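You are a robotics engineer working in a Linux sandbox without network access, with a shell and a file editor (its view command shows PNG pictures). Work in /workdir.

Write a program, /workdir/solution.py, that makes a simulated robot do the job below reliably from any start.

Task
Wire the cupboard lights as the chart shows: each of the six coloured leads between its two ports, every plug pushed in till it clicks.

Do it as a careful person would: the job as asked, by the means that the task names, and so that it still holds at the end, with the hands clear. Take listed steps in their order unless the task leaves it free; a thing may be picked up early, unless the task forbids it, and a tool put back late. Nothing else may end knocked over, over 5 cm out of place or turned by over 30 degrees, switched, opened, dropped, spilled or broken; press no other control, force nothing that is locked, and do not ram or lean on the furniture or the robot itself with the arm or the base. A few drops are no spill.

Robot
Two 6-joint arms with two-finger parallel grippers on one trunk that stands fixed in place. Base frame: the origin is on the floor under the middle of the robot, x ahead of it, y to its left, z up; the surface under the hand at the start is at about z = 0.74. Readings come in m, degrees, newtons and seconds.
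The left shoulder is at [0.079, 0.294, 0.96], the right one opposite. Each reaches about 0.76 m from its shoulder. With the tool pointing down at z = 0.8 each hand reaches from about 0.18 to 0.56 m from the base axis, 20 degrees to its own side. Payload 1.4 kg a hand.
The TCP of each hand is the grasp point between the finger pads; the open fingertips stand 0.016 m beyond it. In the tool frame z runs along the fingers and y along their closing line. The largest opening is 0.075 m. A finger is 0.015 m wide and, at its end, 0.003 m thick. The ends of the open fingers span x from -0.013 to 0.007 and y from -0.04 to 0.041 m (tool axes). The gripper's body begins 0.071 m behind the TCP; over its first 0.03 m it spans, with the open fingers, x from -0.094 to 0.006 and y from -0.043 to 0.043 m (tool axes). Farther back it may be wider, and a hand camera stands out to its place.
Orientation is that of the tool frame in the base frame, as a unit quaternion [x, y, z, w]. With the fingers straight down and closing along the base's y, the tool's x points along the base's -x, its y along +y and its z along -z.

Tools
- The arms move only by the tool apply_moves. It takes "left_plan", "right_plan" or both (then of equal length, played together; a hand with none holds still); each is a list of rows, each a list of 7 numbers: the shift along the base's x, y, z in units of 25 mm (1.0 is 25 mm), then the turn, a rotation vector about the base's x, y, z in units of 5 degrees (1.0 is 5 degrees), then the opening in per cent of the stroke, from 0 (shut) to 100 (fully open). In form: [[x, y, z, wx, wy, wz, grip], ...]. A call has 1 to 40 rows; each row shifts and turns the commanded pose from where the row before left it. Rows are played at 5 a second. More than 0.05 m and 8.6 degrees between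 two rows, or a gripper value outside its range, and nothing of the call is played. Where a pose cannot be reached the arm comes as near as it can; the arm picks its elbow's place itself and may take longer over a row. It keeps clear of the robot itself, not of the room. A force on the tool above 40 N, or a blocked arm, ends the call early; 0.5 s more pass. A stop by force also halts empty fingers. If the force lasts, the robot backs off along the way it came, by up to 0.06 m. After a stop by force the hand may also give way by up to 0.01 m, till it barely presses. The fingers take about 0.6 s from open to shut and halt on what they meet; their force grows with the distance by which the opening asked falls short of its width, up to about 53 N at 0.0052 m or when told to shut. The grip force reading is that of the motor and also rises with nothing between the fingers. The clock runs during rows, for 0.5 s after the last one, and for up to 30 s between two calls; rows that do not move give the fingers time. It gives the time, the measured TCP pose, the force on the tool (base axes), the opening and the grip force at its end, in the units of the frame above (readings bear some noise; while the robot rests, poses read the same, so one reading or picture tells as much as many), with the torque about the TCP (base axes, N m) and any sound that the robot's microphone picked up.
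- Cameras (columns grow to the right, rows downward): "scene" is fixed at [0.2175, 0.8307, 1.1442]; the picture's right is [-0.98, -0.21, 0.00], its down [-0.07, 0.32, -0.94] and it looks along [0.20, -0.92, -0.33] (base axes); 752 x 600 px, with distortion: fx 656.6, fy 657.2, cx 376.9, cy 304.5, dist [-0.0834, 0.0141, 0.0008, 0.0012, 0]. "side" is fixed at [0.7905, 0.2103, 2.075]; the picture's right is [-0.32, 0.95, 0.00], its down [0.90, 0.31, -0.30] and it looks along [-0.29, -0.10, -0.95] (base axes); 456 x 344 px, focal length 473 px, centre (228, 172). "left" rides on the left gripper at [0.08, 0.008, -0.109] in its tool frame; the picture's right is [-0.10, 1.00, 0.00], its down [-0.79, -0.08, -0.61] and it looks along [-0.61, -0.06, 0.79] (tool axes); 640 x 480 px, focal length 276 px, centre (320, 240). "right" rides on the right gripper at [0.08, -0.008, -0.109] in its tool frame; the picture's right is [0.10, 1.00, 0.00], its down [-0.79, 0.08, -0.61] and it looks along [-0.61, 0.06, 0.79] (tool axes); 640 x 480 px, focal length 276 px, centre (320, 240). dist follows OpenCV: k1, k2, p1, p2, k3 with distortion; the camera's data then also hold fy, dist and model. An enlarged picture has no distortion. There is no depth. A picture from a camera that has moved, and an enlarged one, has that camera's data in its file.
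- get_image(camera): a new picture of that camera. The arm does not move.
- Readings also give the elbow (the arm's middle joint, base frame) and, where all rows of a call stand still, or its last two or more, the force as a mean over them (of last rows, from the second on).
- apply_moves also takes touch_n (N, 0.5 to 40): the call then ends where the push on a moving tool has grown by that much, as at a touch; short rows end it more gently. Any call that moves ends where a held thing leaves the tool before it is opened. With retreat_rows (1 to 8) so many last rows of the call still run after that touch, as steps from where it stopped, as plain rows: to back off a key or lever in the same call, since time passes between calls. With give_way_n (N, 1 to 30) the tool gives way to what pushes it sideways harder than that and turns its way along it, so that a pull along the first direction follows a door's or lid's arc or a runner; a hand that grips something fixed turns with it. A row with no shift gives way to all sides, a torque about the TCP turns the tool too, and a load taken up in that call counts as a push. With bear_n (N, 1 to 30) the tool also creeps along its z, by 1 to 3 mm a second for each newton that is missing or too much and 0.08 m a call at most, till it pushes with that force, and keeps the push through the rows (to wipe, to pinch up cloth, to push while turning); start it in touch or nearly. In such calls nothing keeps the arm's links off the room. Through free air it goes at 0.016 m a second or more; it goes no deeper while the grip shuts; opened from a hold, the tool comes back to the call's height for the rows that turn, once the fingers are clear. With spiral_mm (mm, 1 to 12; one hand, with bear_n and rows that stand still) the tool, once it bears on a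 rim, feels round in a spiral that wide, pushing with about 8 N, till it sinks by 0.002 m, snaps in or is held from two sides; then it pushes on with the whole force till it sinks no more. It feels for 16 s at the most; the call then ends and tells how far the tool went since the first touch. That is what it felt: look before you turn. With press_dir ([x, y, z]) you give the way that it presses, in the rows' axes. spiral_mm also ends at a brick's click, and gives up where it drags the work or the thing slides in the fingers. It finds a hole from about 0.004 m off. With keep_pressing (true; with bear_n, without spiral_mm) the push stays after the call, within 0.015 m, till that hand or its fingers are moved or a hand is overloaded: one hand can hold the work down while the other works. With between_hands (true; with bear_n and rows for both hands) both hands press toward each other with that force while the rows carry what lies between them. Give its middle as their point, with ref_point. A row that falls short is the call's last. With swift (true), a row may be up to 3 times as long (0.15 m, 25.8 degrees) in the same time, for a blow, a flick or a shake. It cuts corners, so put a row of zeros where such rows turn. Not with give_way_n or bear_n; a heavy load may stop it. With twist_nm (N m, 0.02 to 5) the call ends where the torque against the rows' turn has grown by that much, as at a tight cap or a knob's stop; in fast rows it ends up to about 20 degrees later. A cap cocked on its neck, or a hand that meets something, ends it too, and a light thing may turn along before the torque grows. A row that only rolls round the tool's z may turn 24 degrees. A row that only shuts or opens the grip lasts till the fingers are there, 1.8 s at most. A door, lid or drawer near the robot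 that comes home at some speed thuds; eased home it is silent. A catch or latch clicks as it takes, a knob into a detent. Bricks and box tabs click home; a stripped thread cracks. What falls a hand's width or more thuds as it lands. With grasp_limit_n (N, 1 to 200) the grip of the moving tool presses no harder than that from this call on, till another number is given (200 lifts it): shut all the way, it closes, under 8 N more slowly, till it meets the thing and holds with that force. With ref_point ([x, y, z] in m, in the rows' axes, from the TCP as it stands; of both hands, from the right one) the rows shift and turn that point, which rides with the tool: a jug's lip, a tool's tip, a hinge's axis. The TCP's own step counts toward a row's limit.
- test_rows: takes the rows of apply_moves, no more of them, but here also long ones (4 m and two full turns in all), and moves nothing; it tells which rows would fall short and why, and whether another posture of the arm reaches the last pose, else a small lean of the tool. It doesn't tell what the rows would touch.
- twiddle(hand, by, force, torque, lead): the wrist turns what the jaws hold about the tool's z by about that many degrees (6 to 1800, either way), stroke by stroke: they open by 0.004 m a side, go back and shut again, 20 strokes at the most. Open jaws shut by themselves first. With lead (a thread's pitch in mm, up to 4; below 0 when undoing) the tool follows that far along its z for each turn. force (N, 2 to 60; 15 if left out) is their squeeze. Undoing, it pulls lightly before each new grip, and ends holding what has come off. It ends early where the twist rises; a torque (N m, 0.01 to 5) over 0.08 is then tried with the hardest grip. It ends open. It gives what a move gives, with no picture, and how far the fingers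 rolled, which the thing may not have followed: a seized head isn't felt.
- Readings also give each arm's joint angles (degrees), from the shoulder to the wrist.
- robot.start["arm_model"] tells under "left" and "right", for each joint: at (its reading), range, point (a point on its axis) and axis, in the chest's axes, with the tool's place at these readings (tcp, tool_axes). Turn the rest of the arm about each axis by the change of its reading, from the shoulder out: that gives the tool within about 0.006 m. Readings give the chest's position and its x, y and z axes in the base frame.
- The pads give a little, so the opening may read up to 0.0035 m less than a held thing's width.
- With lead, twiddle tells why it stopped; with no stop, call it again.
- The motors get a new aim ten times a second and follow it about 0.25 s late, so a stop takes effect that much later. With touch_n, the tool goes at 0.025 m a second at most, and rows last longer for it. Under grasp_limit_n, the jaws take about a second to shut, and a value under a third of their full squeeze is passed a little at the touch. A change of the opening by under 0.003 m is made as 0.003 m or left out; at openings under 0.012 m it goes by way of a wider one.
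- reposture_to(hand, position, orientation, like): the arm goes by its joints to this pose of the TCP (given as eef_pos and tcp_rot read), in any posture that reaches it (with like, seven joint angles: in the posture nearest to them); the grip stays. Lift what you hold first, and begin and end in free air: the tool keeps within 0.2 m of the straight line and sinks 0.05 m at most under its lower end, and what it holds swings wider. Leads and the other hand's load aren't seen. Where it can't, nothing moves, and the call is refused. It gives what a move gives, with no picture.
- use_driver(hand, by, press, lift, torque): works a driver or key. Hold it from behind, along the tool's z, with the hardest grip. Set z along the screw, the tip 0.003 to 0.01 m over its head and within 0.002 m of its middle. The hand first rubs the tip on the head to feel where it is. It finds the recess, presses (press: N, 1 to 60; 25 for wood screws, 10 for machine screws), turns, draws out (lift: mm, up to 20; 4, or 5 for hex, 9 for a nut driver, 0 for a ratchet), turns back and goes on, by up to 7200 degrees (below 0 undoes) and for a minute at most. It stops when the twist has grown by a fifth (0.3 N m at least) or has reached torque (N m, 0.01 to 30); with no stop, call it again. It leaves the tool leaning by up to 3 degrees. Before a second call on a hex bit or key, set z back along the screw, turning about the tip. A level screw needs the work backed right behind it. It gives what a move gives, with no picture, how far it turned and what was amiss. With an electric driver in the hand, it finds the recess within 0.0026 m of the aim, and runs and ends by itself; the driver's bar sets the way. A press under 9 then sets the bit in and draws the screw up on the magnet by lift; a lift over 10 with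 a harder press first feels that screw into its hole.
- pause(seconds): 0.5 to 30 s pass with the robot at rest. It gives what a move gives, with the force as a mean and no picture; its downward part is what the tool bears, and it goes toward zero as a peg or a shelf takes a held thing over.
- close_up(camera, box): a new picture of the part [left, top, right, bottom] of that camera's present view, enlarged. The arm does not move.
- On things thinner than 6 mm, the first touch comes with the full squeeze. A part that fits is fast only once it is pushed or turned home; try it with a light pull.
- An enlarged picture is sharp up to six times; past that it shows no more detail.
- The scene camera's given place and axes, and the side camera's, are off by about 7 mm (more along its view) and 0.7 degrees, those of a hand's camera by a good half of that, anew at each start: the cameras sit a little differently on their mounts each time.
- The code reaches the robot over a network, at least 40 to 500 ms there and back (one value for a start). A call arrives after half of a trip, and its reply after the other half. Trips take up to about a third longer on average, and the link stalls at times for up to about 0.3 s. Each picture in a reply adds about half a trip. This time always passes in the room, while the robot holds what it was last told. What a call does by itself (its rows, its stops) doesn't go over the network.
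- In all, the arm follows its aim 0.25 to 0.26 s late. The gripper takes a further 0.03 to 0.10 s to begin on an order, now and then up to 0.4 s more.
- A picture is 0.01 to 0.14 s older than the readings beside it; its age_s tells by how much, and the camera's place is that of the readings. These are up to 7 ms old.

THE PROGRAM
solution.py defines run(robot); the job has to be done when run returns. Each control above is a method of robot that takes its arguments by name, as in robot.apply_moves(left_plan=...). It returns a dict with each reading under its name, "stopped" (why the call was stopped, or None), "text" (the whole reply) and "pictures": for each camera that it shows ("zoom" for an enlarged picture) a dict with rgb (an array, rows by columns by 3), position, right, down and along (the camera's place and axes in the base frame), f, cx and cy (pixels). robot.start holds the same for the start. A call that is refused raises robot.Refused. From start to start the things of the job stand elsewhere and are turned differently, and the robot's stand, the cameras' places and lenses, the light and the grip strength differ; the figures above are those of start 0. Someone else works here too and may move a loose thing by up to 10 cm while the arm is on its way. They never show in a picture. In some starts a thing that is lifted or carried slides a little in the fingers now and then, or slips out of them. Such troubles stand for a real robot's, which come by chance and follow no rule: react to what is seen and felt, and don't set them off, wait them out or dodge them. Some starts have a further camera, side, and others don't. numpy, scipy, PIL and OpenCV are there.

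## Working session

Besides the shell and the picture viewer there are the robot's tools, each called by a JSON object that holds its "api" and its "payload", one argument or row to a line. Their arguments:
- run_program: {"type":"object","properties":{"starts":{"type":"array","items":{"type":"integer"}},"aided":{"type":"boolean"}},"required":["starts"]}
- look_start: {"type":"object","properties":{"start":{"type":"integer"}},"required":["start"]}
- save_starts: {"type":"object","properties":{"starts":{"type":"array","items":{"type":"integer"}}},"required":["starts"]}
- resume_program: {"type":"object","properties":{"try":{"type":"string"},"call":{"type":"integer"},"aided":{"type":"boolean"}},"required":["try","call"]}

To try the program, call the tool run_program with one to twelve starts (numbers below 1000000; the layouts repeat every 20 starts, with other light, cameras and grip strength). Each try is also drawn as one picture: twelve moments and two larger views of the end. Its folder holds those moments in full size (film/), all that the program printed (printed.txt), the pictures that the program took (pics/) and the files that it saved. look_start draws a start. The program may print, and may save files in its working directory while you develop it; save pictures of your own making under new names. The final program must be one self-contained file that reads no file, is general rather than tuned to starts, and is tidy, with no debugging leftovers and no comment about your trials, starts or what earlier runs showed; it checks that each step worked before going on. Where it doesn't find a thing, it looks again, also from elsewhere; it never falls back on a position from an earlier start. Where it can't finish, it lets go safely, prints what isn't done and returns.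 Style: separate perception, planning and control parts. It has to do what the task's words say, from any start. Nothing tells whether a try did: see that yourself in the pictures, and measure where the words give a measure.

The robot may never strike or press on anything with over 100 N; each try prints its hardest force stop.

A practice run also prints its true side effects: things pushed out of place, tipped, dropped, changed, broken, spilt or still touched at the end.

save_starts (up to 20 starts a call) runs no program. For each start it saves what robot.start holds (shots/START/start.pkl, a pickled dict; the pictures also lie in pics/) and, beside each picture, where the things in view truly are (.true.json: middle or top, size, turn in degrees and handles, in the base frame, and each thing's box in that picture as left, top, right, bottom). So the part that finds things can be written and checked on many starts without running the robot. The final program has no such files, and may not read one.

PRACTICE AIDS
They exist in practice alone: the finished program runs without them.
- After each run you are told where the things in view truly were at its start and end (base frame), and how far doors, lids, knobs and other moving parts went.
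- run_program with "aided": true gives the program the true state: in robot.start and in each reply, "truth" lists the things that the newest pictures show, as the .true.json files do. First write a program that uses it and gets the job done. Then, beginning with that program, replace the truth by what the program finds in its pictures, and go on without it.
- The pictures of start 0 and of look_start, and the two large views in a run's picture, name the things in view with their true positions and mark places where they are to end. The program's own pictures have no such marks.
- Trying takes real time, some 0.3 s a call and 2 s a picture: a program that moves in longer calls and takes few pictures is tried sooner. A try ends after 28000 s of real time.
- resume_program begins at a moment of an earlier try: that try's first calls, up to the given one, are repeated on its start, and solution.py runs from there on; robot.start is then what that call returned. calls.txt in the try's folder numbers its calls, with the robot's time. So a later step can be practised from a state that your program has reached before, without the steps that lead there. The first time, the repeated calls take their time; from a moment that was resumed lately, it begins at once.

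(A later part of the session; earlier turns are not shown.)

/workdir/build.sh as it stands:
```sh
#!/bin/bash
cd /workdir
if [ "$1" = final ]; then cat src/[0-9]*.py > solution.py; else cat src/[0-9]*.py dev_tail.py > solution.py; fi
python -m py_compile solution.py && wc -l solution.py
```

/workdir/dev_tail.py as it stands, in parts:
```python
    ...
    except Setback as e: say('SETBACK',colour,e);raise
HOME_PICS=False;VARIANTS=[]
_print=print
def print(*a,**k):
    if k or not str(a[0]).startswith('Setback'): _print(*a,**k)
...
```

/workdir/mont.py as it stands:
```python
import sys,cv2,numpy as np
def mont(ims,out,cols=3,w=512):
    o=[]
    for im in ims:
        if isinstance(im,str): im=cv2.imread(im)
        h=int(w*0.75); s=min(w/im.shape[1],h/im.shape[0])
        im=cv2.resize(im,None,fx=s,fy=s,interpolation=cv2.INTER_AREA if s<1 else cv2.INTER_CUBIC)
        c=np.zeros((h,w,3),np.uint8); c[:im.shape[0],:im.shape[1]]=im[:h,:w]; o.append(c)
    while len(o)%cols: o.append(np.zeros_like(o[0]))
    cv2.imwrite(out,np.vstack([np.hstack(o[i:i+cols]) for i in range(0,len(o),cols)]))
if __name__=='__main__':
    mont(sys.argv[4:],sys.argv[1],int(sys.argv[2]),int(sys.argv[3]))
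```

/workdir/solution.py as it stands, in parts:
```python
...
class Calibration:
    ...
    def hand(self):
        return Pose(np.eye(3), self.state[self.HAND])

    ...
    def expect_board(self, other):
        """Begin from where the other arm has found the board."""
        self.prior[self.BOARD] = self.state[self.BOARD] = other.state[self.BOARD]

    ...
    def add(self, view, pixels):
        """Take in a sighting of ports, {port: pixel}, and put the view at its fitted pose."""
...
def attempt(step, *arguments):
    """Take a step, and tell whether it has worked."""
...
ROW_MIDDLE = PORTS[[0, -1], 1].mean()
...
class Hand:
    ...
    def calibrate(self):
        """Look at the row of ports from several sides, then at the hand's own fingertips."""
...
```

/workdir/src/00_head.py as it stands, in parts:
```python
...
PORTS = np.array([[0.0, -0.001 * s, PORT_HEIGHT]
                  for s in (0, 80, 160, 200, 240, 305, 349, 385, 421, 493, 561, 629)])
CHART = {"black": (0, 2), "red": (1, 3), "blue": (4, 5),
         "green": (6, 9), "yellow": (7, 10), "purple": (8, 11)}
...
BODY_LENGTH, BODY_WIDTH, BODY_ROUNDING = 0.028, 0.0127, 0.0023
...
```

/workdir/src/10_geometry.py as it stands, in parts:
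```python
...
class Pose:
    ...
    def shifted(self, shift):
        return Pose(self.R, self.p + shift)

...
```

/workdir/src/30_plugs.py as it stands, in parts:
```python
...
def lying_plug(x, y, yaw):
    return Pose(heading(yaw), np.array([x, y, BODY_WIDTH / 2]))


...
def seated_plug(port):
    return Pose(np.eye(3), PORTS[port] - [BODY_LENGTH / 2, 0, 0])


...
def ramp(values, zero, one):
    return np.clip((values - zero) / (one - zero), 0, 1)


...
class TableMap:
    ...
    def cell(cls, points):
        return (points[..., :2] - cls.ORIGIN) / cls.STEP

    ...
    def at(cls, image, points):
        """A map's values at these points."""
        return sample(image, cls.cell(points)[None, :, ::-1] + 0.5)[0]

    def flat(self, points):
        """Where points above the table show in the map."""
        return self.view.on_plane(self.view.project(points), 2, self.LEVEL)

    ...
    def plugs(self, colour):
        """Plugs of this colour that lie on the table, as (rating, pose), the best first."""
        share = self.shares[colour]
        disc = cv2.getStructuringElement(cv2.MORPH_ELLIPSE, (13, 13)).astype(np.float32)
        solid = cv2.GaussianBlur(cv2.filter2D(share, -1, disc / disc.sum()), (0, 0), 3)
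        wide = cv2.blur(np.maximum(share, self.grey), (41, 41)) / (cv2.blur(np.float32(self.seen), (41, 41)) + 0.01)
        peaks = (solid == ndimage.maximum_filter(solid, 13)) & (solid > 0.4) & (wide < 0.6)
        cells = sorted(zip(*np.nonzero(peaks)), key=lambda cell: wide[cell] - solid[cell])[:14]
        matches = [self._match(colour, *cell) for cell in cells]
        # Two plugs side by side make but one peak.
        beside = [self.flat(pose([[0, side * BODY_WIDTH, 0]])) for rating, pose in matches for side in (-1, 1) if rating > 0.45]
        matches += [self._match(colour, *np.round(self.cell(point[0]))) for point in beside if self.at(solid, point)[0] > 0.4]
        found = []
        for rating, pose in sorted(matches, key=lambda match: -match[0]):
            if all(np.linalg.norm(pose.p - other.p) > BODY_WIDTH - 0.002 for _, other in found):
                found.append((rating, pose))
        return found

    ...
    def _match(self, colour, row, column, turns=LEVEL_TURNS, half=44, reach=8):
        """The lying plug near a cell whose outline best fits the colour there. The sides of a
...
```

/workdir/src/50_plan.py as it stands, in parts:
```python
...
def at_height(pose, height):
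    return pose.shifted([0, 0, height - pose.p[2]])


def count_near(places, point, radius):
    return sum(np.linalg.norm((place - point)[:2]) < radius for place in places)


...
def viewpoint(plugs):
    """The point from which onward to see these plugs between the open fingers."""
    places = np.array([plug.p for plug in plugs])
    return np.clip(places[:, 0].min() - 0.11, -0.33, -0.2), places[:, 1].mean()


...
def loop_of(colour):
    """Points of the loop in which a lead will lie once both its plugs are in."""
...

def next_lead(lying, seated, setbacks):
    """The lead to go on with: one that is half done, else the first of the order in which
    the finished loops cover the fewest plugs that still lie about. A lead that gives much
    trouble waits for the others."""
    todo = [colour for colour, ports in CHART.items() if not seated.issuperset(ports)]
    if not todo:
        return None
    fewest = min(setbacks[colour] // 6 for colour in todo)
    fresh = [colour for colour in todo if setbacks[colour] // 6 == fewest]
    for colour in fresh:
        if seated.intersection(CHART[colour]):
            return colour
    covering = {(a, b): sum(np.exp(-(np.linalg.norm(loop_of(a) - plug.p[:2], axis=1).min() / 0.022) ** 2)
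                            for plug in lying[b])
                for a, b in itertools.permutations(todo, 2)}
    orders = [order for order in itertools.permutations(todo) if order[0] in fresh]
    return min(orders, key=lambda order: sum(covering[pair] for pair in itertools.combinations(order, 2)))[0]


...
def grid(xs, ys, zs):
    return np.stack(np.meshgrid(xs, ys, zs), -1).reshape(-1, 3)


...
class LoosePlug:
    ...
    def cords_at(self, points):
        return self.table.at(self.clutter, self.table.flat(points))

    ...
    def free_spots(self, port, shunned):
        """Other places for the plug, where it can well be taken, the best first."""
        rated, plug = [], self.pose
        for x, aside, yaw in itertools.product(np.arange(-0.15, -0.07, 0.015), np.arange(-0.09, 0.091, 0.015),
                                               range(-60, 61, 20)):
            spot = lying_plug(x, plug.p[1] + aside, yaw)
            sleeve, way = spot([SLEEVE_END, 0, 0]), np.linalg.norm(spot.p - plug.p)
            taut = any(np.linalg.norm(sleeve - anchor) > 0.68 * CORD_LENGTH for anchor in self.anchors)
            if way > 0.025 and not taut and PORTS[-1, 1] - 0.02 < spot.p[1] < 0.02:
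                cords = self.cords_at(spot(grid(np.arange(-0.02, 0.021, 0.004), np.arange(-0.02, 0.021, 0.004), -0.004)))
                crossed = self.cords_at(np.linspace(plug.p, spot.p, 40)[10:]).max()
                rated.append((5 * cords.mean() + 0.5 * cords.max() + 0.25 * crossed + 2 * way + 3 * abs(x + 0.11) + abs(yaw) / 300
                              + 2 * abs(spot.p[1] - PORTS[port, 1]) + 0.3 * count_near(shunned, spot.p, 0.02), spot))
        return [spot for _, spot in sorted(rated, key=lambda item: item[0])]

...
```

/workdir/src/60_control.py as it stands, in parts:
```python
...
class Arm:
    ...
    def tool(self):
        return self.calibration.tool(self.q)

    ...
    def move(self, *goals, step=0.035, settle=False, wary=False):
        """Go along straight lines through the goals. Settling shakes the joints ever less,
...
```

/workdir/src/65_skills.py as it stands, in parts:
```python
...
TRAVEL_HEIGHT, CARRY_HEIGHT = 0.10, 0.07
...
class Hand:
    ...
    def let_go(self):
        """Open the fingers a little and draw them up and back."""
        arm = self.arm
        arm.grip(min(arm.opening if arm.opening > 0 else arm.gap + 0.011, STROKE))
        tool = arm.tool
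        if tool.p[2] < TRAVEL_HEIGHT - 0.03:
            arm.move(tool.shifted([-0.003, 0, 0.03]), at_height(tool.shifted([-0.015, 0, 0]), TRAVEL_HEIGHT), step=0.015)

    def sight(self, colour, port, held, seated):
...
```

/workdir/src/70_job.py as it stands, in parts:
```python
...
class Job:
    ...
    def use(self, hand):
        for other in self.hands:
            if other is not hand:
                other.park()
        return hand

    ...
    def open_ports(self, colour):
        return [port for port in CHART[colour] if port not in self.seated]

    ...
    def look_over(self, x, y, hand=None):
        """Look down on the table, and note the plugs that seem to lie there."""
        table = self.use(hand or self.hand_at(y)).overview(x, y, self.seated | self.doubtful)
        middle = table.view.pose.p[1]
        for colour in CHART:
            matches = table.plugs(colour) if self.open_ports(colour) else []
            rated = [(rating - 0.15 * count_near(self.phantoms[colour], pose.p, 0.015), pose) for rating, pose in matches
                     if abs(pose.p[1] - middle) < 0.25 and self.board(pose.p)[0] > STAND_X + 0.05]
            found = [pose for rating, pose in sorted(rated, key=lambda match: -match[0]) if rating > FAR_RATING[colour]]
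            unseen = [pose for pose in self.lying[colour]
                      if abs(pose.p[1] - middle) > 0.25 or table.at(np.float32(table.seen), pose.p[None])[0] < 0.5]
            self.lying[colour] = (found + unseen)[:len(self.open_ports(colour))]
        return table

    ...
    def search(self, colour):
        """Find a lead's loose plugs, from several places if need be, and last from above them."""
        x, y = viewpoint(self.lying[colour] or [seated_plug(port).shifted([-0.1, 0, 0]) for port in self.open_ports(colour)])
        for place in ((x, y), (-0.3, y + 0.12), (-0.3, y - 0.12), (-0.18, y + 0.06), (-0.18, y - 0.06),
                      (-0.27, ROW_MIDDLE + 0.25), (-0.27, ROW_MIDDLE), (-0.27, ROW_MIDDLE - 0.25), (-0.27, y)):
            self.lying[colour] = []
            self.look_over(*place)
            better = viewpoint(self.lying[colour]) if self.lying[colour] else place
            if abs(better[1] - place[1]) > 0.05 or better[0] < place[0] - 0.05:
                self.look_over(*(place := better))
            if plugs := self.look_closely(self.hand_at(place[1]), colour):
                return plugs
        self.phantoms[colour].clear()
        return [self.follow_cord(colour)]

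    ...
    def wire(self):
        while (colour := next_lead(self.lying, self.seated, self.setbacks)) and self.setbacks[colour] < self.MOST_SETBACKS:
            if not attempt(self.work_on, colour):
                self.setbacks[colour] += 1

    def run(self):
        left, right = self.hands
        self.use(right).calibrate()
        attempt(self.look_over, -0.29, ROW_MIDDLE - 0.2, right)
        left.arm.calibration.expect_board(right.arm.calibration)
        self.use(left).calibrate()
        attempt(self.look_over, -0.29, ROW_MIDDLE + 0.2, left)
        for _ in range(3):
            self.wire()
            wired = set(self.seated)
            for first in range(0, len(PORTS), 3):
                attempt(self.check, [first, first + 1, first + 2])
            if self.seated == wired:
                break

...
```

View /workdir/runs/020_start96/film.png

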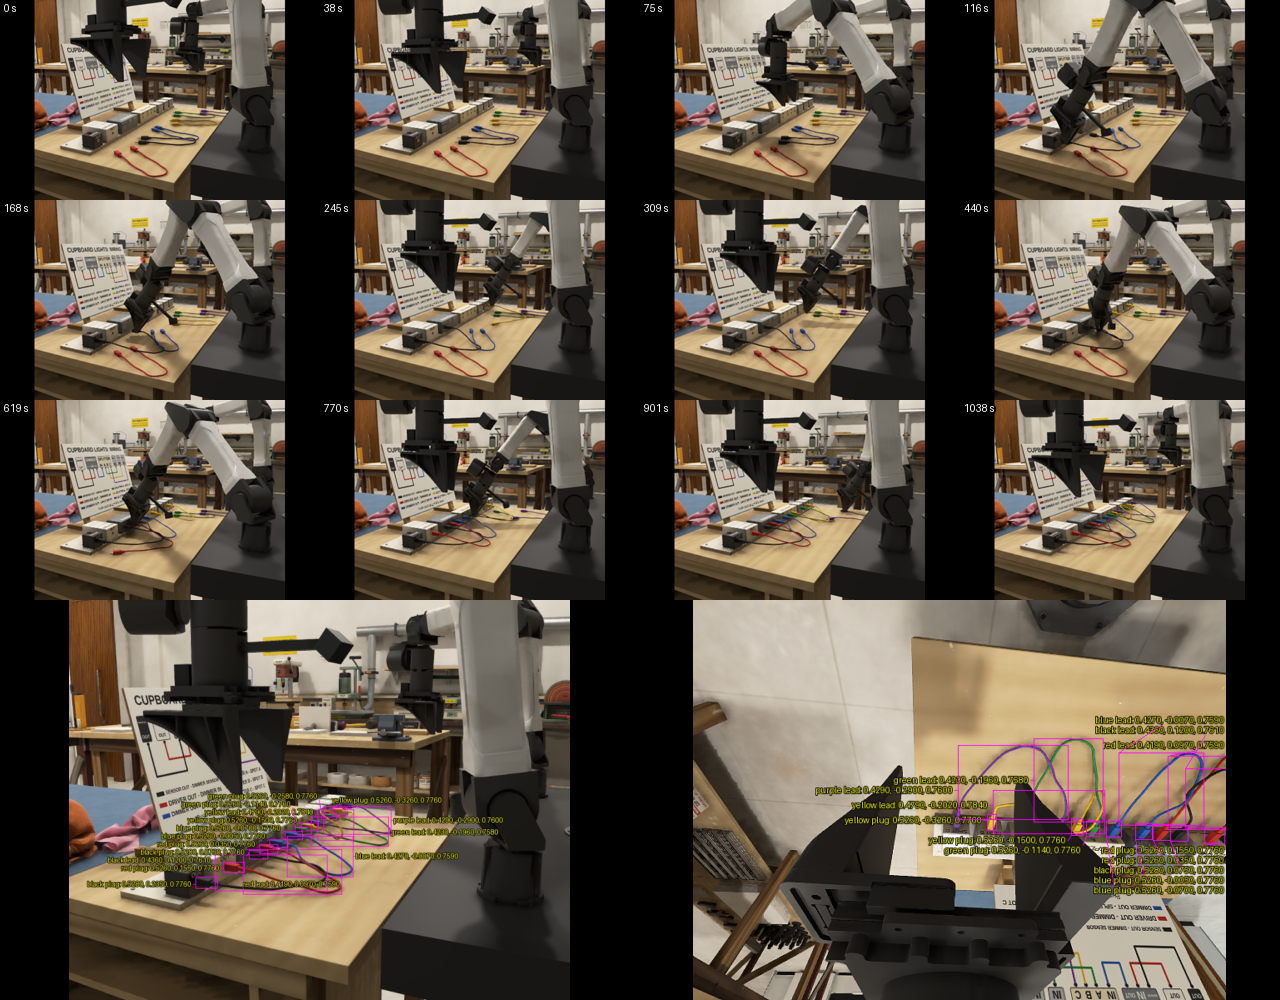

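```bash
cd /workdir && cat pics_at.py; python summ.py 020_start99 | cut -c1-170 | head -24; python summ.py 020_start79 | cut -c1-170 | head -16
```

```text
from dev import *
ims=[]
for arg in sys.argv[1:]:
  run,ns=arg.split(':');L=load(run)
  for rng in ns.split(','):
    a,b=(map(int,rng.split('-')) if '-' in rng else (int(rng),)*2);done=set()
    for r in L:
      if r.get('v') is not None and a<=r['n']<=b and r['n'] not in done:
        done.add(r['n']);v=mkview(r['v']);im=bright(v.rgb[...,::-1]).copy()
        if 'plug' in r: draw_plug(im,v,Pose(*r['plug']),(0,255,255))
        cv2.putText(im,'%s %d %s %s'%(run[9:],r['n'],r['tag'],r.get('stage','')),(2,24),0,.9,(255,255,255),2);ims.append(im)
print(len(ims));mont(ims[:20],'v/l.png',4 if len(ims)<=16 else 5,480 if len(ims)<=16 else 400)
== 020_start99
[21] CAL finger seat [-5.8 2.2 6.8] hand [1.1 -0.1 -5.7] board [0.549 0.2809 0.7389 -0.0023] offs [0. 0.3 0.1 -2.3 0.4 -3.5]
[44] CAL finger seat [1.6 1.5 6.4] hand [0. 2.7 -8.6] board [0.5363 0.2899 0.7379 -0.0008] offs [0. 0.3 1. -0.9 0.7 0.4]
[50] left red -98,-18,11 cost 0.13 z1. ->3 |f0.2,0.8 p0.8 s1.0 m[6.5 1.1 1.4] 9.1 OK12
[75] left red -106,29,63 along -11 open 26 cost 0.23 z1.9 ->1 |f0.3,0.5 p-0.2 s1.0 m[6.2 1. 1.] 7.6 9.4 12.3 OK20
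[102] left black -45,-117,-4 cost 0.30 z0.6 ->0 |f0.7,0.4 p-0.1 s1.0 m[7.1 0.4 2.] 10.6 14.7 OK16
[127] DRAG left black -26,-184,-16 cost 2.09 at [-67.8 -170.1 2.3] yaw -16 open 14.6 to [-148.2 -122.9 2.3] yaw 0 z1.6 gap0.0015 <gap 0.0015>
[145] DRAG left black -26,-189,-18 cost 2.20 at [-58.5 -175.2 2.4] yaw -17 open 14.6 to [-138.3 -128.4 2.4] yaw -0 z1.6 gap0.0017 <gap 0.0017>
[163] DRAG left black -27,-184,-15 cost 2.03 at [-79.6 -170.7 2.4] yaw -12 open 14.6 to [-143.3 -140.4 2.4] yaw 3 z1.8 gap0.0015 <gap 0.0015>
[179] DRAG left black -25,-190,-19 cost 1.98 at [-77.5 -175. 2.3] yaw -13 open 14.6 to [-158.2 -131. 2.3] yaw 6 z2.9 gap0.002 <gap 0.002> <dip 5>
[200] DRAG left black -24,-212,-29 cost 2.46 at [-145.1 -143.2 2.2] yaw -29 open 14.6 to [-222.5 -227.8 2.2] yaw -0 z2.4 gap0.0011 <gap 0.001> <regain 17.3 True>
[217] DRAG left black -89,-185,-31 cost 1.85 at [-118.3 -166.1 2.4] yaw -31 open 14.6 to [-138.8 -138.8 2.4] yaw -1 z1.8 gap0.0018 <gap 0.0018>
[233] left blue -51,-249,2 cost 0.19 z2.2 ->4 |f0.1,1.8 p-0.1 s1.0 m[6. 1.5 1.2] 7. 10.3 OK16
[259] right blue -61,-312,2 cost 0.39 z1.4 ->5 |f0.2,1.2 p-0.4 s1.0 m[5. -1.7 0.6] 6.3 8.8 10.4 OK20
[285] right green -186,-453,19 cost 0.06 z1. ->6 |f0.7,0.4 p0.1 s1.0 m[4.7 -0.7 0.6] 5.5 5.8 6.8 9.4 OK24
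[311] right green -141,-512,-61 cost 0.02 z0.6 ->9 |f1.,0.3 p-0.5 s1.0 m[5. -0.9 0.9] 7.3 10.9 OK16
[336] right yellow -85,-404,-23 along -6 open 26 cost 0.38 z0.3 ->10 |f0.2,0.6 p0.2 s1.0 m[2.4 -0.5 1.1] 3.9 4.5 5. 5.9 8. 9.7 OK30 <dip 15>
[366] DRAG right yellow -17,-379,-34 cost 5.60 at [-76.4 -355.1 2.3] yaw -6 open 14.6 to [-152.5 -396.5 2.3] yaw 20 z1.6 gap0.0022 *STOP 
   !! [376] SETBACK yellow stopped in row 6 (right hand): the force on the tool changed by as much as was asked; the commanded pose now 
 <regain 9.7 True> <dip 17>
[382] DRAG right yellow -18,-361,-29 cost 5.29 at [-78.9 -343.3 2.3] yaw 6 open 14.6 to [-151.2 -400.6 2.3] yaw 30 z1.5 gap0.0015 <gap 0.0015>
[398] right yellow -85,-334,34 cost 3.83 <dip 10> z-0.2 ->7 <regain 16.8 True> |f0.9,-0.3 p0.5 s0.3 m[-6.2 8.4 1.] -8.3 -7.9 |f1.,-0.8 p-4.2 s0.0 m[-5.7 8.2 1.] -7.9 -7.4
   !! [451] SETBACK yellow the yellow plug does not go into SPLITTER B
[451] ANEW yellow 7
== 020_start79
[21] CAL finger seat [-1. -4.7 1.7] hand [1.3 0.5 -5.7] board [0.5482 0.2809 0.7387 -0.0026] offs [0. 0.1 0.4 -2.5 0.4 -4.1]
[44] CAL finger seat [-1.5 0.9 6.6] hand [-0.1 -1. -8.4] board [0.5374 0.2853 0.7373 -0.0017] offs [0. 0.4 1. -1.2 0.6 0.4]
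[50] left black -43,-115,-4 cost 0.36 z0.7 ->0 |f0.9,0.8 p-0.5 s1.0 m[3.1 -0.4 2.5] 7.6 8.9 9.7 10.9 13.9 OK28
[77] left black -47,-173,-30 cost 0.31 z1.5 ->2 |f1.,1.5 p-0.5 s1.0 m[1.2 1.7 -1.1] 8. 10.3 13.7 OK20
[105] left blue -51,-249,3 cost 0.14 z2.5 ->4 |f0.9,1.9 p-0.5 s1.0 m[5.9 0.4 1.1] 7.5 10. OK16
[131] right blue -61,-311,2 cost 0.40 z1.2 ->5 |f-0.3,1.2 p-0. s1.0 m[5.7 -0.6 1.] 7.8 10. OK16
[158] left red -108,41,10 cost 0.21 z1.1 ->1 |f0.4,0.8 p0.5 s1.0 m[4.5 0.3 1.4] 6.3 7.1 8.1 11.4 OK24
[186] left red -82,-16,79 along -11 open 21 cost 0.44 z1.7 ->3 |f2.3,1.6 p-0.3 s1.0 m[3.8 1.5 1.9] 3.8 4.6 5.2 9. OK24
[215] right green -186,-451,19 cost 0.34 z0.5 ->6 |f0.7,0.5 p-0.1 s0.8 m[5.8 -1.3 0.7] 6.4 7.8 10.5 OK20
[242] right green -141,-513,-62 cost 0.03 z0.7 ->9 |f-0.2,0.7 p-0.6 s1.0 m[4. -0.6 1.3] 6.7 10.4 OK16
[269] right yellow -84,-404,-23 cost 0.35 z0.8 ->10 |f0.6,1.1 p-0.4 s1.0 m[3.5 -0.1 1.5] 6. 9.3 OK16 <dip 14>
[296] DRAG right yellow -16,-379,-37 cost 5.60 at [-75.9 -354.9 2.3] yaw -7 open 14.6 to [-152.8 -394.3 2.3] yaw 17 z1.5 gap0.0026 *STOP 
   !! [306] SETBACK yellow stopped in row 7 (right hand): the force on the tool changed by as much as was asked; the commanded pose now 
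 <regain 9.0 True> <dip 15>
[314] DRAG right yellow -21,-318,15 cost 5.54 at [-75.1 -333.3 2.3] yaw 16 open 14.6 to [-143.2 -393.8 2.3] yaw 0 z0.8 gap0.0016 <gap 0.0019> <dip 6>
```

```bash
cd /workdir && python pics_at.py 020_start99:280-285,305-312,330-337,360-368,378-383,393-420
```

```text
20
```

View /workdir/v/l.png

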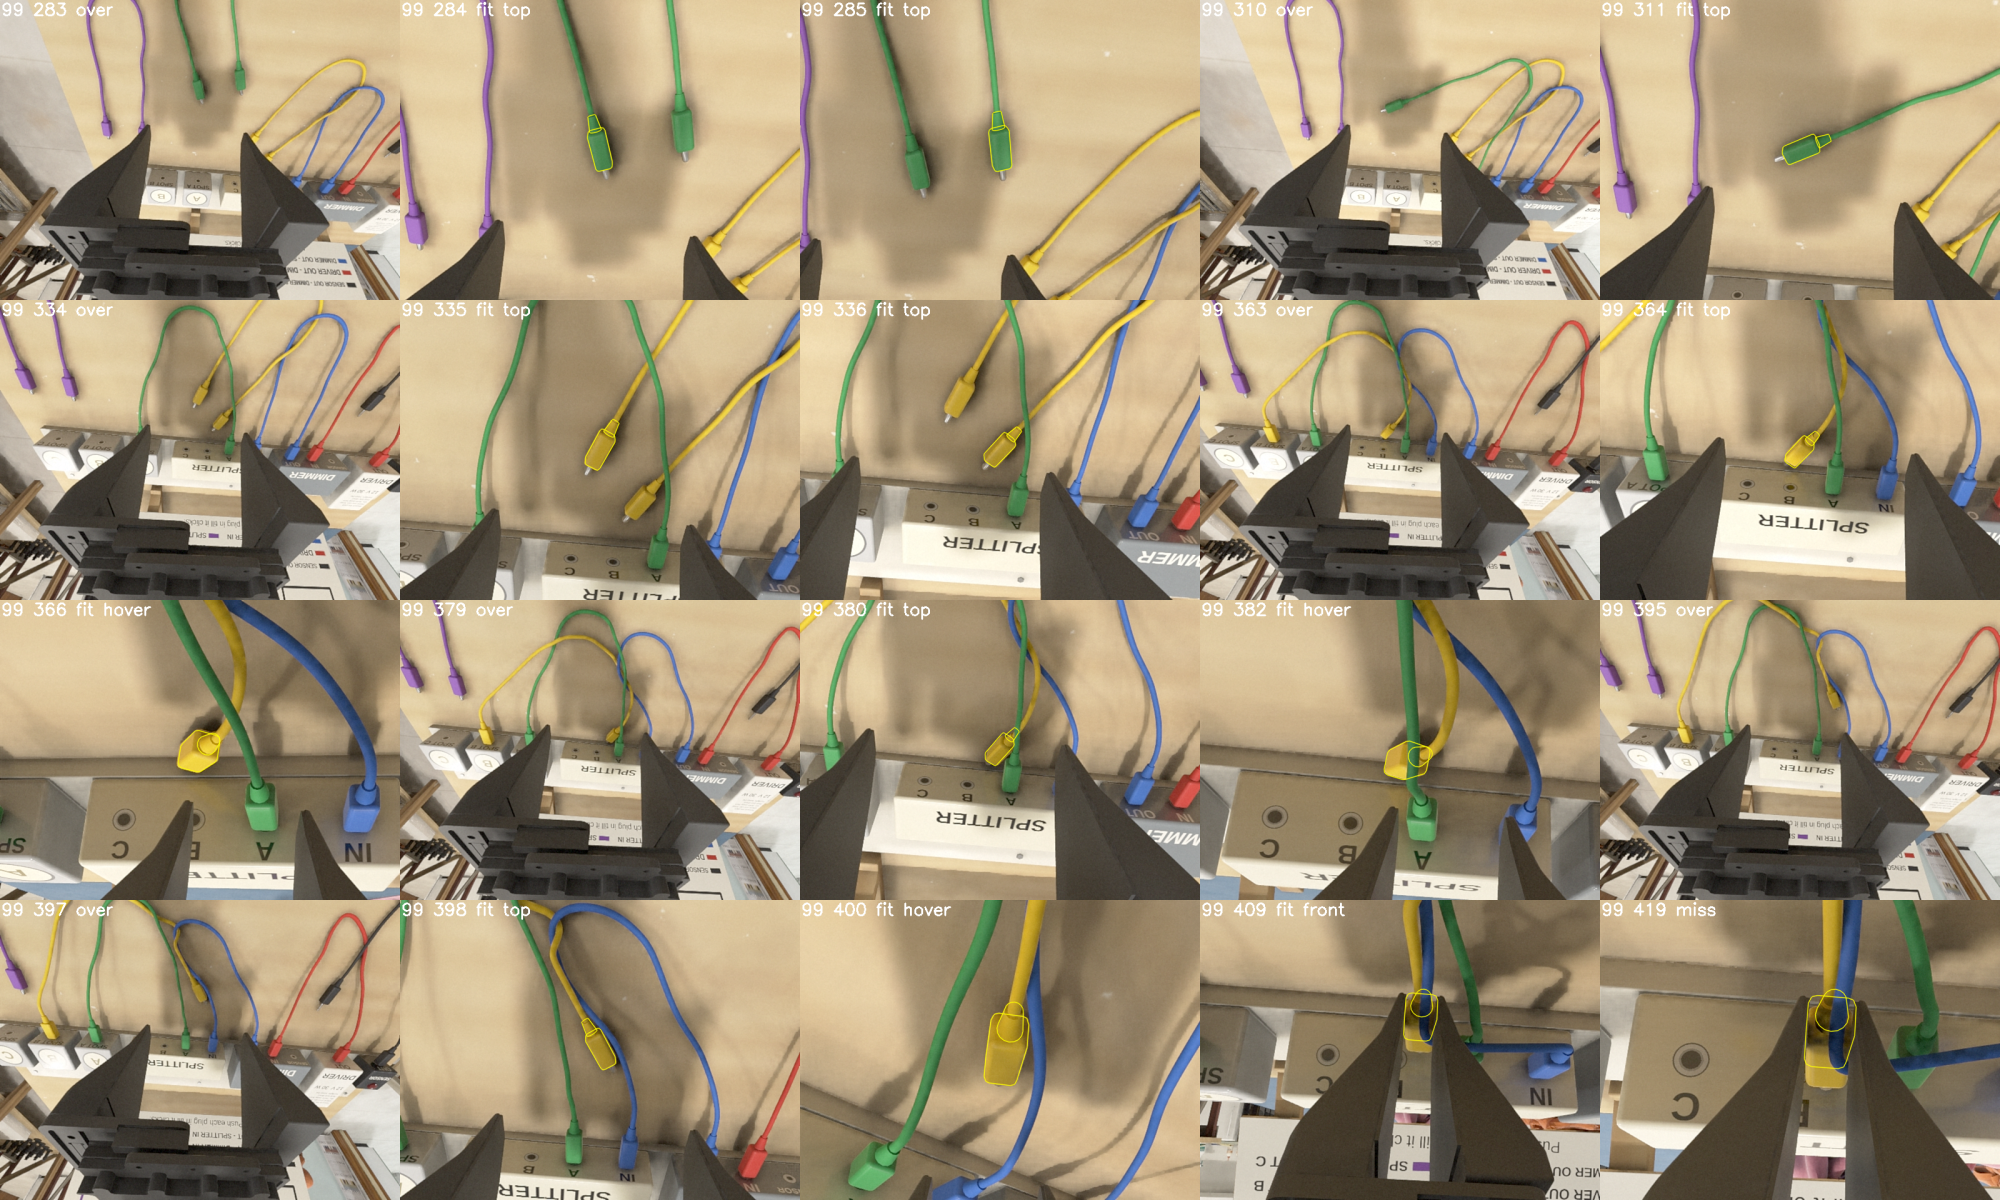

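```bash
cd /workdir && cat dev.py | head -40; grep -h "over" runs/020_start99/log.txt | head -14 | cut -c1-250
```

```text
import pickle,time,sys,glob,json
exec(''.join(open(f).read() for f in sorted(glob.glob('src/[0-9]*.py'))))
from mont import mont
np.set_printoptions(precision=4,suppress=True,linewidth=200)
def campose(p): return Pose(turn(rotvec_of(np.array([p['right'],p['down'],p['along']]).T)),np.array(p['position']))
def draw_plug(im,view,pose,col=(255,255,255),k=1,colour=None):
    for pts in (BODY_POINTS,SLEEVE_POINTS):
        h=cv2.convexHull(np.round((view.project(pose(pts))*k-0.5)*16).astype(np.int32));cv2.polylines(im,[h],True,col,1,cv2.LINE_AA,4)
    if colour:
        t=view.project(pose(pin_tip(colour)-[PIN_RADIUS[colour],0,0]))*k-0.5;r=PIN_RADIUS[colour]*view.f*k/np.linalg.norm(pose(pin_tip(colour))-view.pose.p)
        cv2.circle(im,(int(t[0]*16),int(t[1]*16)),int(r*16),col,1,cv2.LINE_AA,4)
def mkview(d): return View(d['rgb'],d['f'],d['centre'],d['q'],Pose(*d['pose']))
def mkview(d):
    rgb=d['rgb'] if d['rgb'].ndim==3 else cv2.imdecode(d['rgb'],1)
    return View(rgb,d['f'],d['centre'],d['q'],Pose(*d['pose']))
def load(run): return pickle.load(open(f'runs/{run}/log.pkl','rb'))
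def topview(v,y0=0.13,y1=-0.77,x0=0.06,x1=-0.3,step=0.001):
    x,y=np.meshgrid(np.arange(x0,x1,-step),np.arange(y0,y1,-step),indexing='ij');P=np.stack([x,y,0*x+0.005],-1)
    im=sample(v.rgb,v.project(P),outside=0)[...,::-1].copy();f=lambda p:(int((y0-p[1])/step),int((x0-p[0])/step))
    return im,f
def bright(im): return np.clip((im/255.)**0.7*255,0,255).astype(np.uint8)
[23] over right x -290 y -514 blue:-69,-310,0 green:-166,-509,20;-185,-452,20 purple:-84,-660,-10
[46] over left x -290 y -114 black:-45,-115,0;-54,-175,170 red:-110,42,10;-99,-16,10 blue:-66,-311,0 green:-166,-509,20;-185,-452,20 purple:-84,-660,-10
[48] over left x -220 y 13 black:-48,-177,0;-51,-115,170 red:-110,42,10;-98,-18,10 blue:-66,-311,0 green:-166,-509,20;-185,-452,20 purple:-84,-660,-10
[74] over left x -219 y 41 black:-48,-178,0;-45,-116,0 red:-106,29,60 blue:-66,-311,0 green:-166,-509,20;-185,-452,20 purple:-84,-660,-10
[100] over left x -200 y -147 black:-44,-119,-10;-48,-177,0 blue:-68,-314,0;-52,-254,0 green:-166,-509,20;-185,-452,20 yellow:-63,-362,-20 purple:-84,-660,-10
[124] over left x -200 y -178 black:-33,-181,160 blue:-67,-313,0;-51,-255,0 green:-166,-509,20;-185,-452,20 yellow:-84,-412,-10;-62,-361,-20 purple:-84,-660,-10
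[140] over left x -215 y -124 black:-30,-186,160 blue:-51,-253,0;-67,-312,0 green:-166,-509,20;-185,-452,20 yellow:-62,-360,-20;-84,-412,-10 purple:-84,-660,-10
[142] over left x -200 y -186 black:-27,-189,-20 blue:-51,-254,0;-66,-313,0 green:-166,-509,20;-185,-452,20 yellow:-62,-361,-20;-85,-411,-10 purple:-84,-660,-10
[158] over left x -215 y -129 black:-25,-184,-20 blue:-51,-252,0;-66,-312,0 green:-166,-509,20;-185,-452,20 yellow:-62,-359,-20;-85,-411,-10 purple:-84,-660,-10
[160] over left x -200 y -184 black:-28,-185,-20 blue:-67,-314,0;-51,-255,0 green:-166,-509,20;-185,-452,20 yellow:-85,-412,-10;-63,-361,-20 purple:-84,-660,-10
[176] over left x -200 y -139 black:-33,-189,170 blue:-51,-252,0;-66,-312,0 green:-166,-509,20;-185,-452,20 yellow:-61,-360,-20;-85,-412,-10 purple:-84,-660,-10
[191] over left x -215 y -130 blue:-51,-252,0;-66,-312,0 green:-166,-509,20;-185,-452,20 yellow:-62,-360,-20;-85,-412,-10 purple:-84,-660,-10
[193] over left x -300 y -10 black:-304,-93,-90 blue:-51,-252,0;-66,-312,0 green:-166,-509,20;-185,-452,20 yellow:-62,-360,-20;-85,-412,-10 purple:-84,-660,-10
[195] over left x -330 y -93 blue:-74,-314,0;-51,-252,0 green:-166,-509,20;-185,-452,20 yellow:-62,-360,-20;-85,-412,-10 purple:-84,-660,-10
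```

```bash
cd /workdir && python pics_at.py 020_start99:100-104,124-129,140-147,158-165,176-181,191-202,212-219
```

```text
27
```

View /workdir/v/l.png

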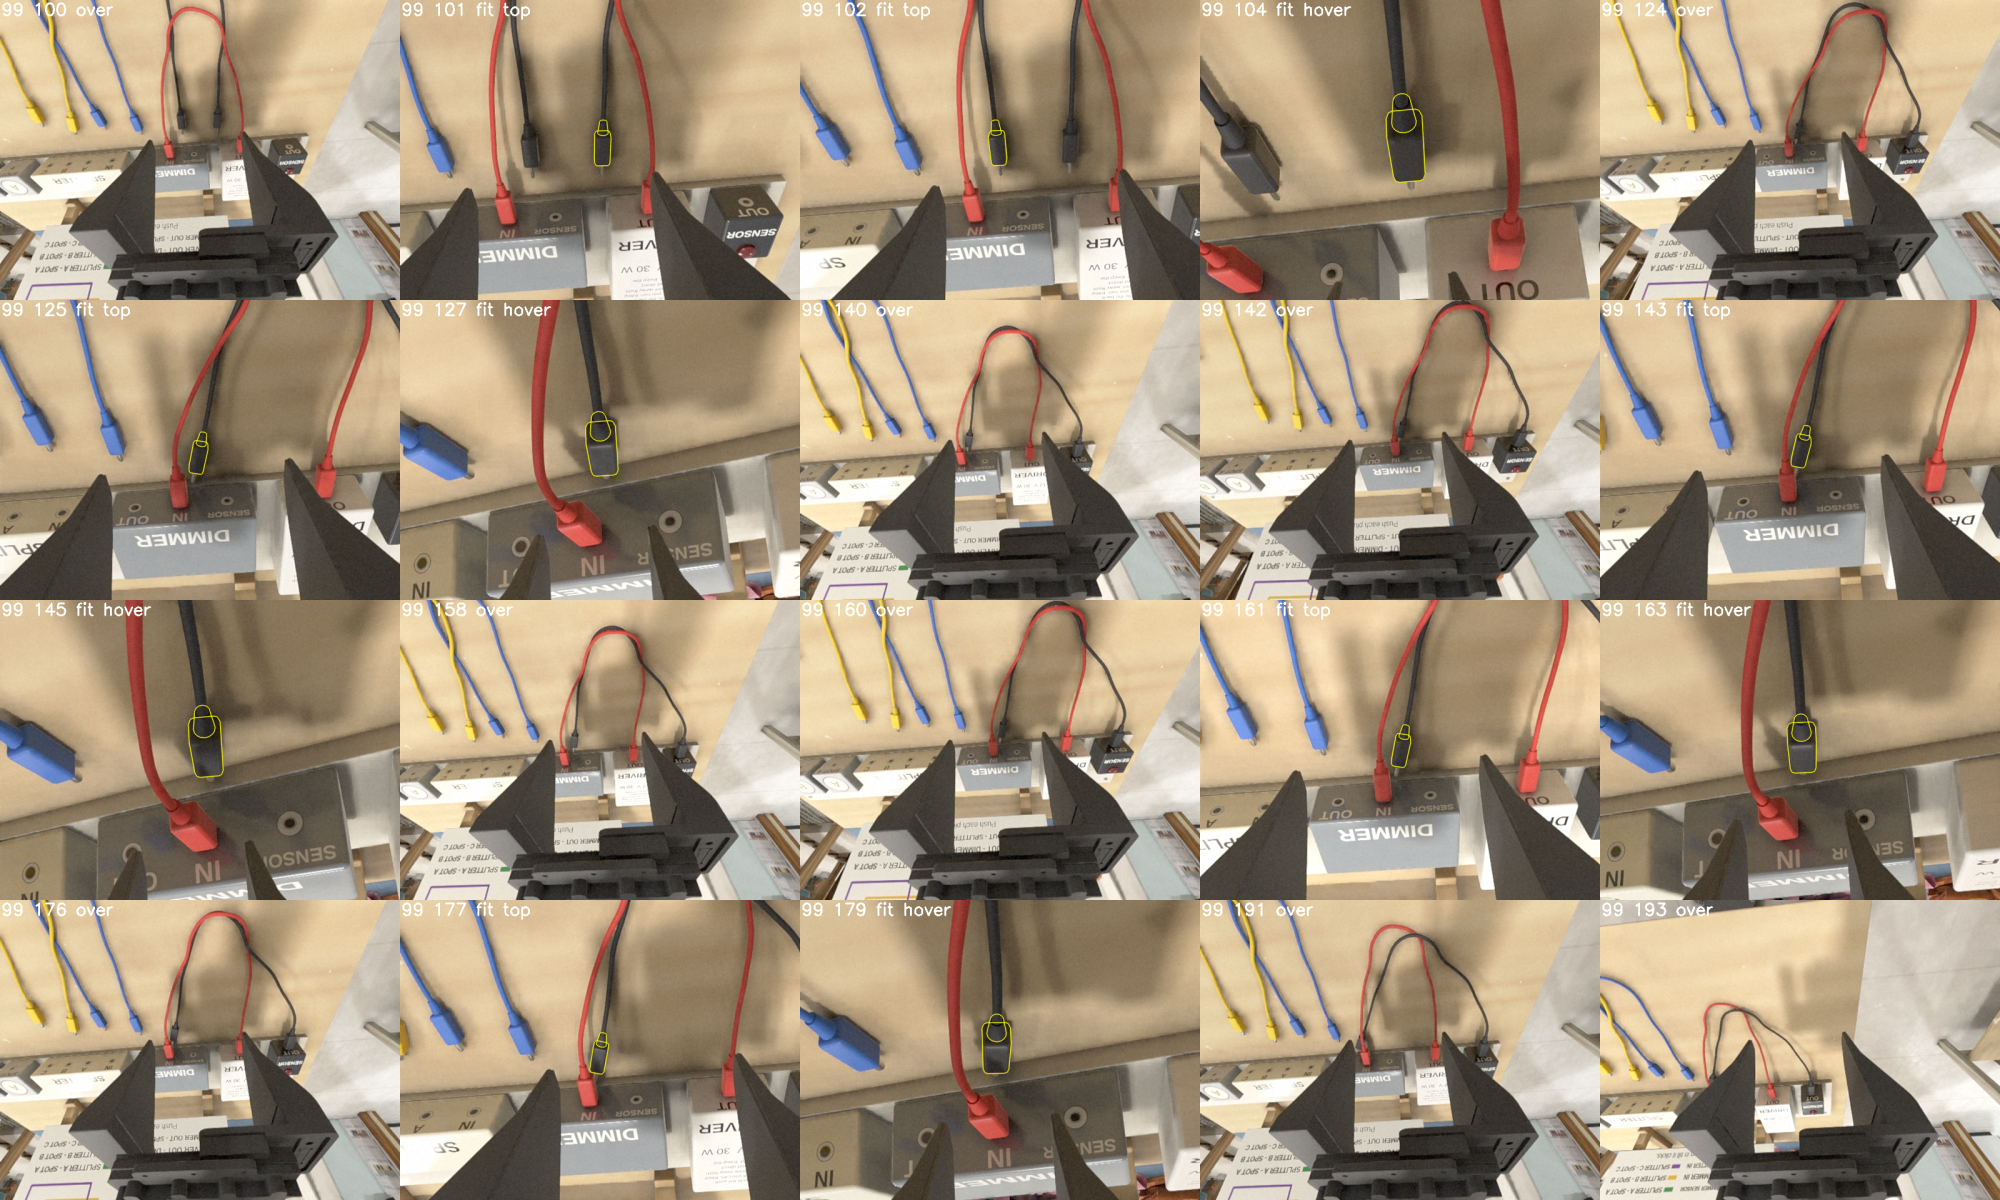

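```bash
cd /workdir && cat > t_order.py <<'E'
from dev import *
import re,collections
runs=sorted(glob.glob('runs/01[6-9]_*')+glob.glob('runs/020_*'))
lay={};trouble=collections.defaultdict(list)
for r in runs:
    try: txt=open(r+'/log.txt').read()
    except: continue
    k=int(r.split('start')[1])%20
    first={}
    for l in txt.split('\n'):
        if '] over ' in l:
            for c,s in re.findall(r'(\w+):([-0-9,;]+)',l):
                ps=[list(map(float,p.split(','))) for p in s.split(';')]
                if len(ps)==2 and c not in first: first[c]=[lying_plug(p[0]/1e3,p[1]/1e3,p[2]) for p in ps]
    if len(first)==6: lay[k]=first
    order=''
    for c in re.findall(r'PICK \w+ (\w+)',txt):
        c='k' if c=='black' else c[0]
        if c not in order: order+=c
    dr=collections.Counter('k' if c=='black' else c[0] for c in re.findall(r'DRAG \w+ (\w+)',txt))
    trouble[k].append(order+':'+''.join(f'{c}{n}' for c,n in dr.items()))
def order(lying,W,S):
    todo=list(CHART)
    def cov(a,p):
        n=ramp(p.p[0],-0.13,-0.06)
        return (1+W*n)*np.exp(-(np.linalg.norm(loop_of(a)-p.p[:2],axis=1).min()/(0.022+S*n))**2)
    covering={(a,b):sum(cov(a,p) for p in lying[b]) for a,b in itertools.permutations(todo,2)}
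    f=lambda o:sum(covering[p] for p in itertools.combinations(o,2))
    o=min(itertools.permutations(todo),key=f)
    n=lambda c:'k' if c=='black' else c[0]
    return ''.join(map(n,o))+' '+' '.join('%s>%s%.1f'%(n(a),n(b),covering[a,b]) for a,b in itertools.combinations(o,2) if covering[a,b]>0.25)
for k in sorted(lay):
    print(k,'|',order(lay[k],0,0),'|',order(lay[k],2,0.006),'|',trouble[k])
E
python t_order.py
```

```text
0 | gybrkp g>y1.0 r>k0.4 | kybrgp k>r1.3 y>g1.3 | ['gybprk:y1k4b1']
1 | ybrkgp r>k0.6 | ybrkgp r>k1.4 | ['kybrgp:r1g1', 'ykbrgp:r4g1']
2 | gybrkp g>y1.0 r>k0.9 | kybrgp k>r1.0 y>g1.3 | ['rkgybp:k1y1']
3 | gybkrp g>y0.4 k>r0.4 | gybkrp g>y1.4 k>r1.3 | ['kgybrp:y1r1p1']
4 | ybkrgp y>g0.4 k>r0.7 | ybkrgp y>g1.0 k>r2.6 | ['kybrgp:r5g1', 'kybrgp:g2']
5 | gybrkp g>y0.5 r>k0.7 | ybrkgp y>g1.2 r>k0.8 | ['gybrkp:k6y3r1', 'kgybrp:k1y1r1']
6 | ybrkgp r>k0.6 | ybrkgp y>p0.4 r>k1.3 | ['kybrgp:r3g1', 'kybrgp:r1g1', 'kybrgp:g1']
7 | gybrkp g>y1.0 y>p0.5 r>k0.4 | ybgrkp y>g1.1 y>p1.5 r>k1.6 | ['kybrgp:g1r1']
8 | gybrkp g>y0.6 r>k0.6 | kgybrp k>r1.5 g>y0.6 | ['kgybrp:r1']
9 | bgrkpy g>p0.6 g>y0.6 r>k0.5 p>y0.5 | kbrpgy k>r1.0 p>g1.3 p>y0.5 g>y1.3 | ['rbkgpy:k1p1y4', 'rbkgpy:k1p1y1']
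10 | gpybrk g>y0.6 r>k0.7 | gpybkr g>y0.6 k>r0.9 | ['rybkgp:b1k1']
11 | ybrkgp y>g0.8 r>k0.5 | ybrkgp y>g2.0 r>k1.1 | ['kybrgp:b1r1k5g4', 'kybrgp:r1g2']
12 | pgybkr p>g0.3 p>y0.7 g>y1.0 k>r0.5 | pybrkg p>y1.7 p>g0.3 y>g1.1 r>k1.2 | ['kpgybr:g1b1', 'kpgybr:g1y1b1']
13 | ybrkgp r>k0.3 | ybkrgp k>r0.4 | ['ybrkgp:k1p3', 'rybkgp:k1g1p2']
14 | brkgyp r>k0.5 g>y0.3 | ybrkgp y>g1.0 r>k1.7 | ['kbrgyp:r1y4']
15 | ybgrkp r>k0.8 | gpybrk g>y0.6 r>k1.0 | ['ykbrgp:r1g1', 'kybrgp:r1g1']
16 | ybgrkp y>g0.8 r>k0.3 | bgyrkp g>y0.9 r>k0.8 | ['kybgpr:b10g1r1', 'ykbrgp:r1g1p1', 'ybrkgp:k1g1p1', 'kybrgp:r1g1p1', 'brkygp:k1g1p1', 'kybrgp:b1r2g1']
17 | ybrkgp y>g0.3 r>k0.4 | kybrgp k>r1.2 y>g1.4 | ['rkybgp:k5g1']
18 | ybrkgp y>g0.5 r>k0.9 | gybkrp g>y2.0 k>r2.0 | ['gybrkp:y1k1']
19 | bgyrkp g>y0.8 r>k0.4 | ykbrgp y>g1.4 k>r1.6 | ['kbrgyp:r2y10', 'kbrgyp:r2y7', 'kbrgyp:r2y3', 'kbrgyp:r2y9', 'kbrgyp:y3', 'rkbgyp:k6y12']
```

```bash
cd /workdir && python - <<'E'
def sub(f,a,b):
    s=open(f).read();assert s.count(a)==1,(f,a,s.count(a));open(f,'w').write(s.replace(a,b)) 
f='src/50_plan.py'
sub(f,'''def next_lead(lying''','''def cover(colour, plug):
    """How much a lead's finished loop would be in the way of a loose plug. It is worst near
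    the board, where the cord hangs in the air and the fingers have little room."""
    near = ramp(plug.p[0], -0.13, -0.06)
    distance = np.linalg.norm(loop_of(colour) - plug.p[:2], axis=1).min()
    return (1 + 2 * near) * np.exp(-(distance / (0.022 + 0.006 * near)) ** 2)


def next_lead(lying''')
sub(f,'''    covering = {(a, b): sum(np.exp(-(np.linalg.norm(loop_of(a) - plug.p[:2], axis=1).min() / 0.022) ** 2)
                            for plug in lying[b])
                for a, b in itertools.permutations(todo, 2)}
''','''    covering = {(a, b): sum(cover(a, plug) for plug in lying[b]) for a, b in itertools.permutations(todo, 2)}
''')
f='src/70_job.py'
sub(f,'''    def run(self):
        left, right = self.hands
        self.use(right).calibrate()
        attempt(self.look_over, -0.29, ROW_MIDDLE - 0.2, right)
        left.arm.calibration.expect_board(right.arm.calibration)
        self.use(left).calibrate()
        attempt(self.look_over, -0.29, ROW_MIDDLE + 0.2, left)
''','''    def prepare(self, hand):
        """Calibrate a hand, and look over its half of the table."""
        self.use(hand).calibrate()
        for aside in (0.07, 0.21, 0.35):
            attempt(self.look_over, -0.27, ROW_MIDDLE + hand.arm.sign * aside, hand)

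    def run(self):
        left, right = self.hands
        self.prepare(right)
        left.arm.calibration.expect_board(right.arm.calibration)
        self.prepare(left)
''')
E
./build.sh final; awk 'length>120{print FILENAME": "FNR": "length}' src/[0-9]*.py; python -m pyflakes solution.py 2>&1 | head; python - <<'E'
import ast,re,collections
s=open('/workdir/solution.py').read();t=ast.parse(s)
names=set()
for n in ast.walk(t):
    if isinstance(n,(ast.FunctionDef,ast.ClassDef)): names.add(n.name)
    if isinstance(n,ast.Name) and isinstance(n.ctx,ast.Store): names.add(n.id)
    if isinstance(n,ast.Attribute) and isinstance(n.ctx,ast.Store): names.add(n.attr)
    if isinstance(n,ast.arg): names.add(n.arg)
print([n for n in names if len(re.findall(r'\b'+n+r'\b',s))<2])
E
```

```text
1724 solution.py
src/30_plugs.py: 196: 128
src/30_plugs.py: 197: 126
src/50_plan.py: 219: 121
src/50_plan.py: 221: 130
src/65_skills.py: 171: 121
src/70_job.py: 50: 121
src/70_job.py: 77: 125
src/70_job.py: 182: 123
python3.13: No module named pyflakes
['__call__', '__matmul__']
```

```bash
cd /workdir && python - <<'E'
def sub(f,a,b):
    s=open(f).read();assert s.count(a)==1,(f,a,s.count(a));open(f,'w').write(s.replace(a,b)) 
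sub('src/30_plugs.py','''        beside = [self.flat(pose([[0, side * BODY_WIDTH, 0]])) for rating, pose in matches for side in (-1, 1) if rating > 0.45]
        matches += [self._match(colour, *np.round(self.cell(point[0]))) for point in beside if self.at(solid, point)[0] > 0.4]
''','''        beside = [self.flat(pose([[0, side * BODY_WIDTH, 0]]))
                  for rating, pose in matches for side in (-1, 1) if rating > 0.45]
        matches += [self._match(colour, *np.round(self.cell(point[0])))
                    for point in beside if self.at(solid, point)[0] > 0.4]
''')
sub('src/50_plan.py','''        rated, plug = [], self.pose
        for x, aside''','''        rated, plug = [], self.pose
        around = grid(np.arange(-0.02, 0.021, 0.004), np.arange(-0.02, 0.021, 0.004), -0.004)
        for x, aside''')
sub('src/50_plan.py','''                cords = self.cords_at(spot(grid(np.arange(-0.02, 0.021, 0.004), np.arange(-0.02, 0.021, 0.004), -0.004)))
                crossed = self.cords_at(np.linspace(plug.p, spot.p, 40)[10:]).max()
                rated.append((5 * cords.mean() + 0.5 * cords.max() + 0.25 * crossed + 2 * way + 3 * abs(x + 0.11) + abs(yaw) / 300
                              + 2 * abs(spot.p[1] - PORTS[port, 1]) + 0.3 * count_near(shunned, spot.p, 0.02), spot))
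''','''                cords, crossed = self.cords_at(spot(around)), self.cords_at(np.linspace(plug.p, spot.p, 40)[10:])
                crowded = 5 * cords.mean() + 0.5 * cords.max() + 0.25 * crossed.max()
                far = 2 * way + 3 * abs(x + 0.11) + 2 * abs(spot.p[1] - PORTS[port, 1]) + abs(yaw) / 300
                rated.append((crowded + far + 0.3 * count_near(shunned, spot.p, 0.02), spot))
''')
sub('src/65_skills.py','''            arm.move(tool.shifted([-0.003, 0, 0.03]), at_height(tool.shifted([-0.015, 0, 0]), TRAVEL_HEIGHT), step=0.015)
''','''            clear = at_height(tool.shifted([-0.015, 0, 0]), TRAVEL_HEIGHT)
            arm.move(tool.shifted([-0.003, 0, 0.03]), clear, step=0.015)
''')
f='src/70_job.py'
sub(f,'''            rated = [(rating - 0.15 * count_near(self.phantoms[colour], pose.p, 0.015), pose) for rating, pose in matches
                     if abs''','''            rated = [(rating - 0.15 * count_near(self.phantoms[colour], pose.p, 0.015), pose)
                     for rating, pose in matches
                     if abs''')
sub(f,'''        x, y = viewpoint(self.lying[colour] or [seated_plug(port).shifted([-0.1, 0, 0]) for port in self.open_ports(colour)])
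''','''        before_ports = [seated_plug(port).shifted([-0.1, 0, 0]) for port in self.open_ports(colour)]
        x, y = viewpoint(self.lying[colour] or before_ports)
''')
sub(f,'''        while (colour := next_lead(self.lying, self.seated, self.setbacks)) and self.setbacks[colour] < self.MOST_SETBACKS:
            if not attempt''','''        while colour := next_lead(self.lying, self.seated, self.setbacks):
            if self.setbacks[colour] >= self.MOST_SETBACKS:
                return
            if not attempt''')
sub('dev_tail.py',"HOME_PICS=False","HOME_PICS=False")
E
./build.sh; awk 'length>120{print FILENAME": "FNR": "length}' src/[0-9]*.py
```

```text
1865 solution.py
```

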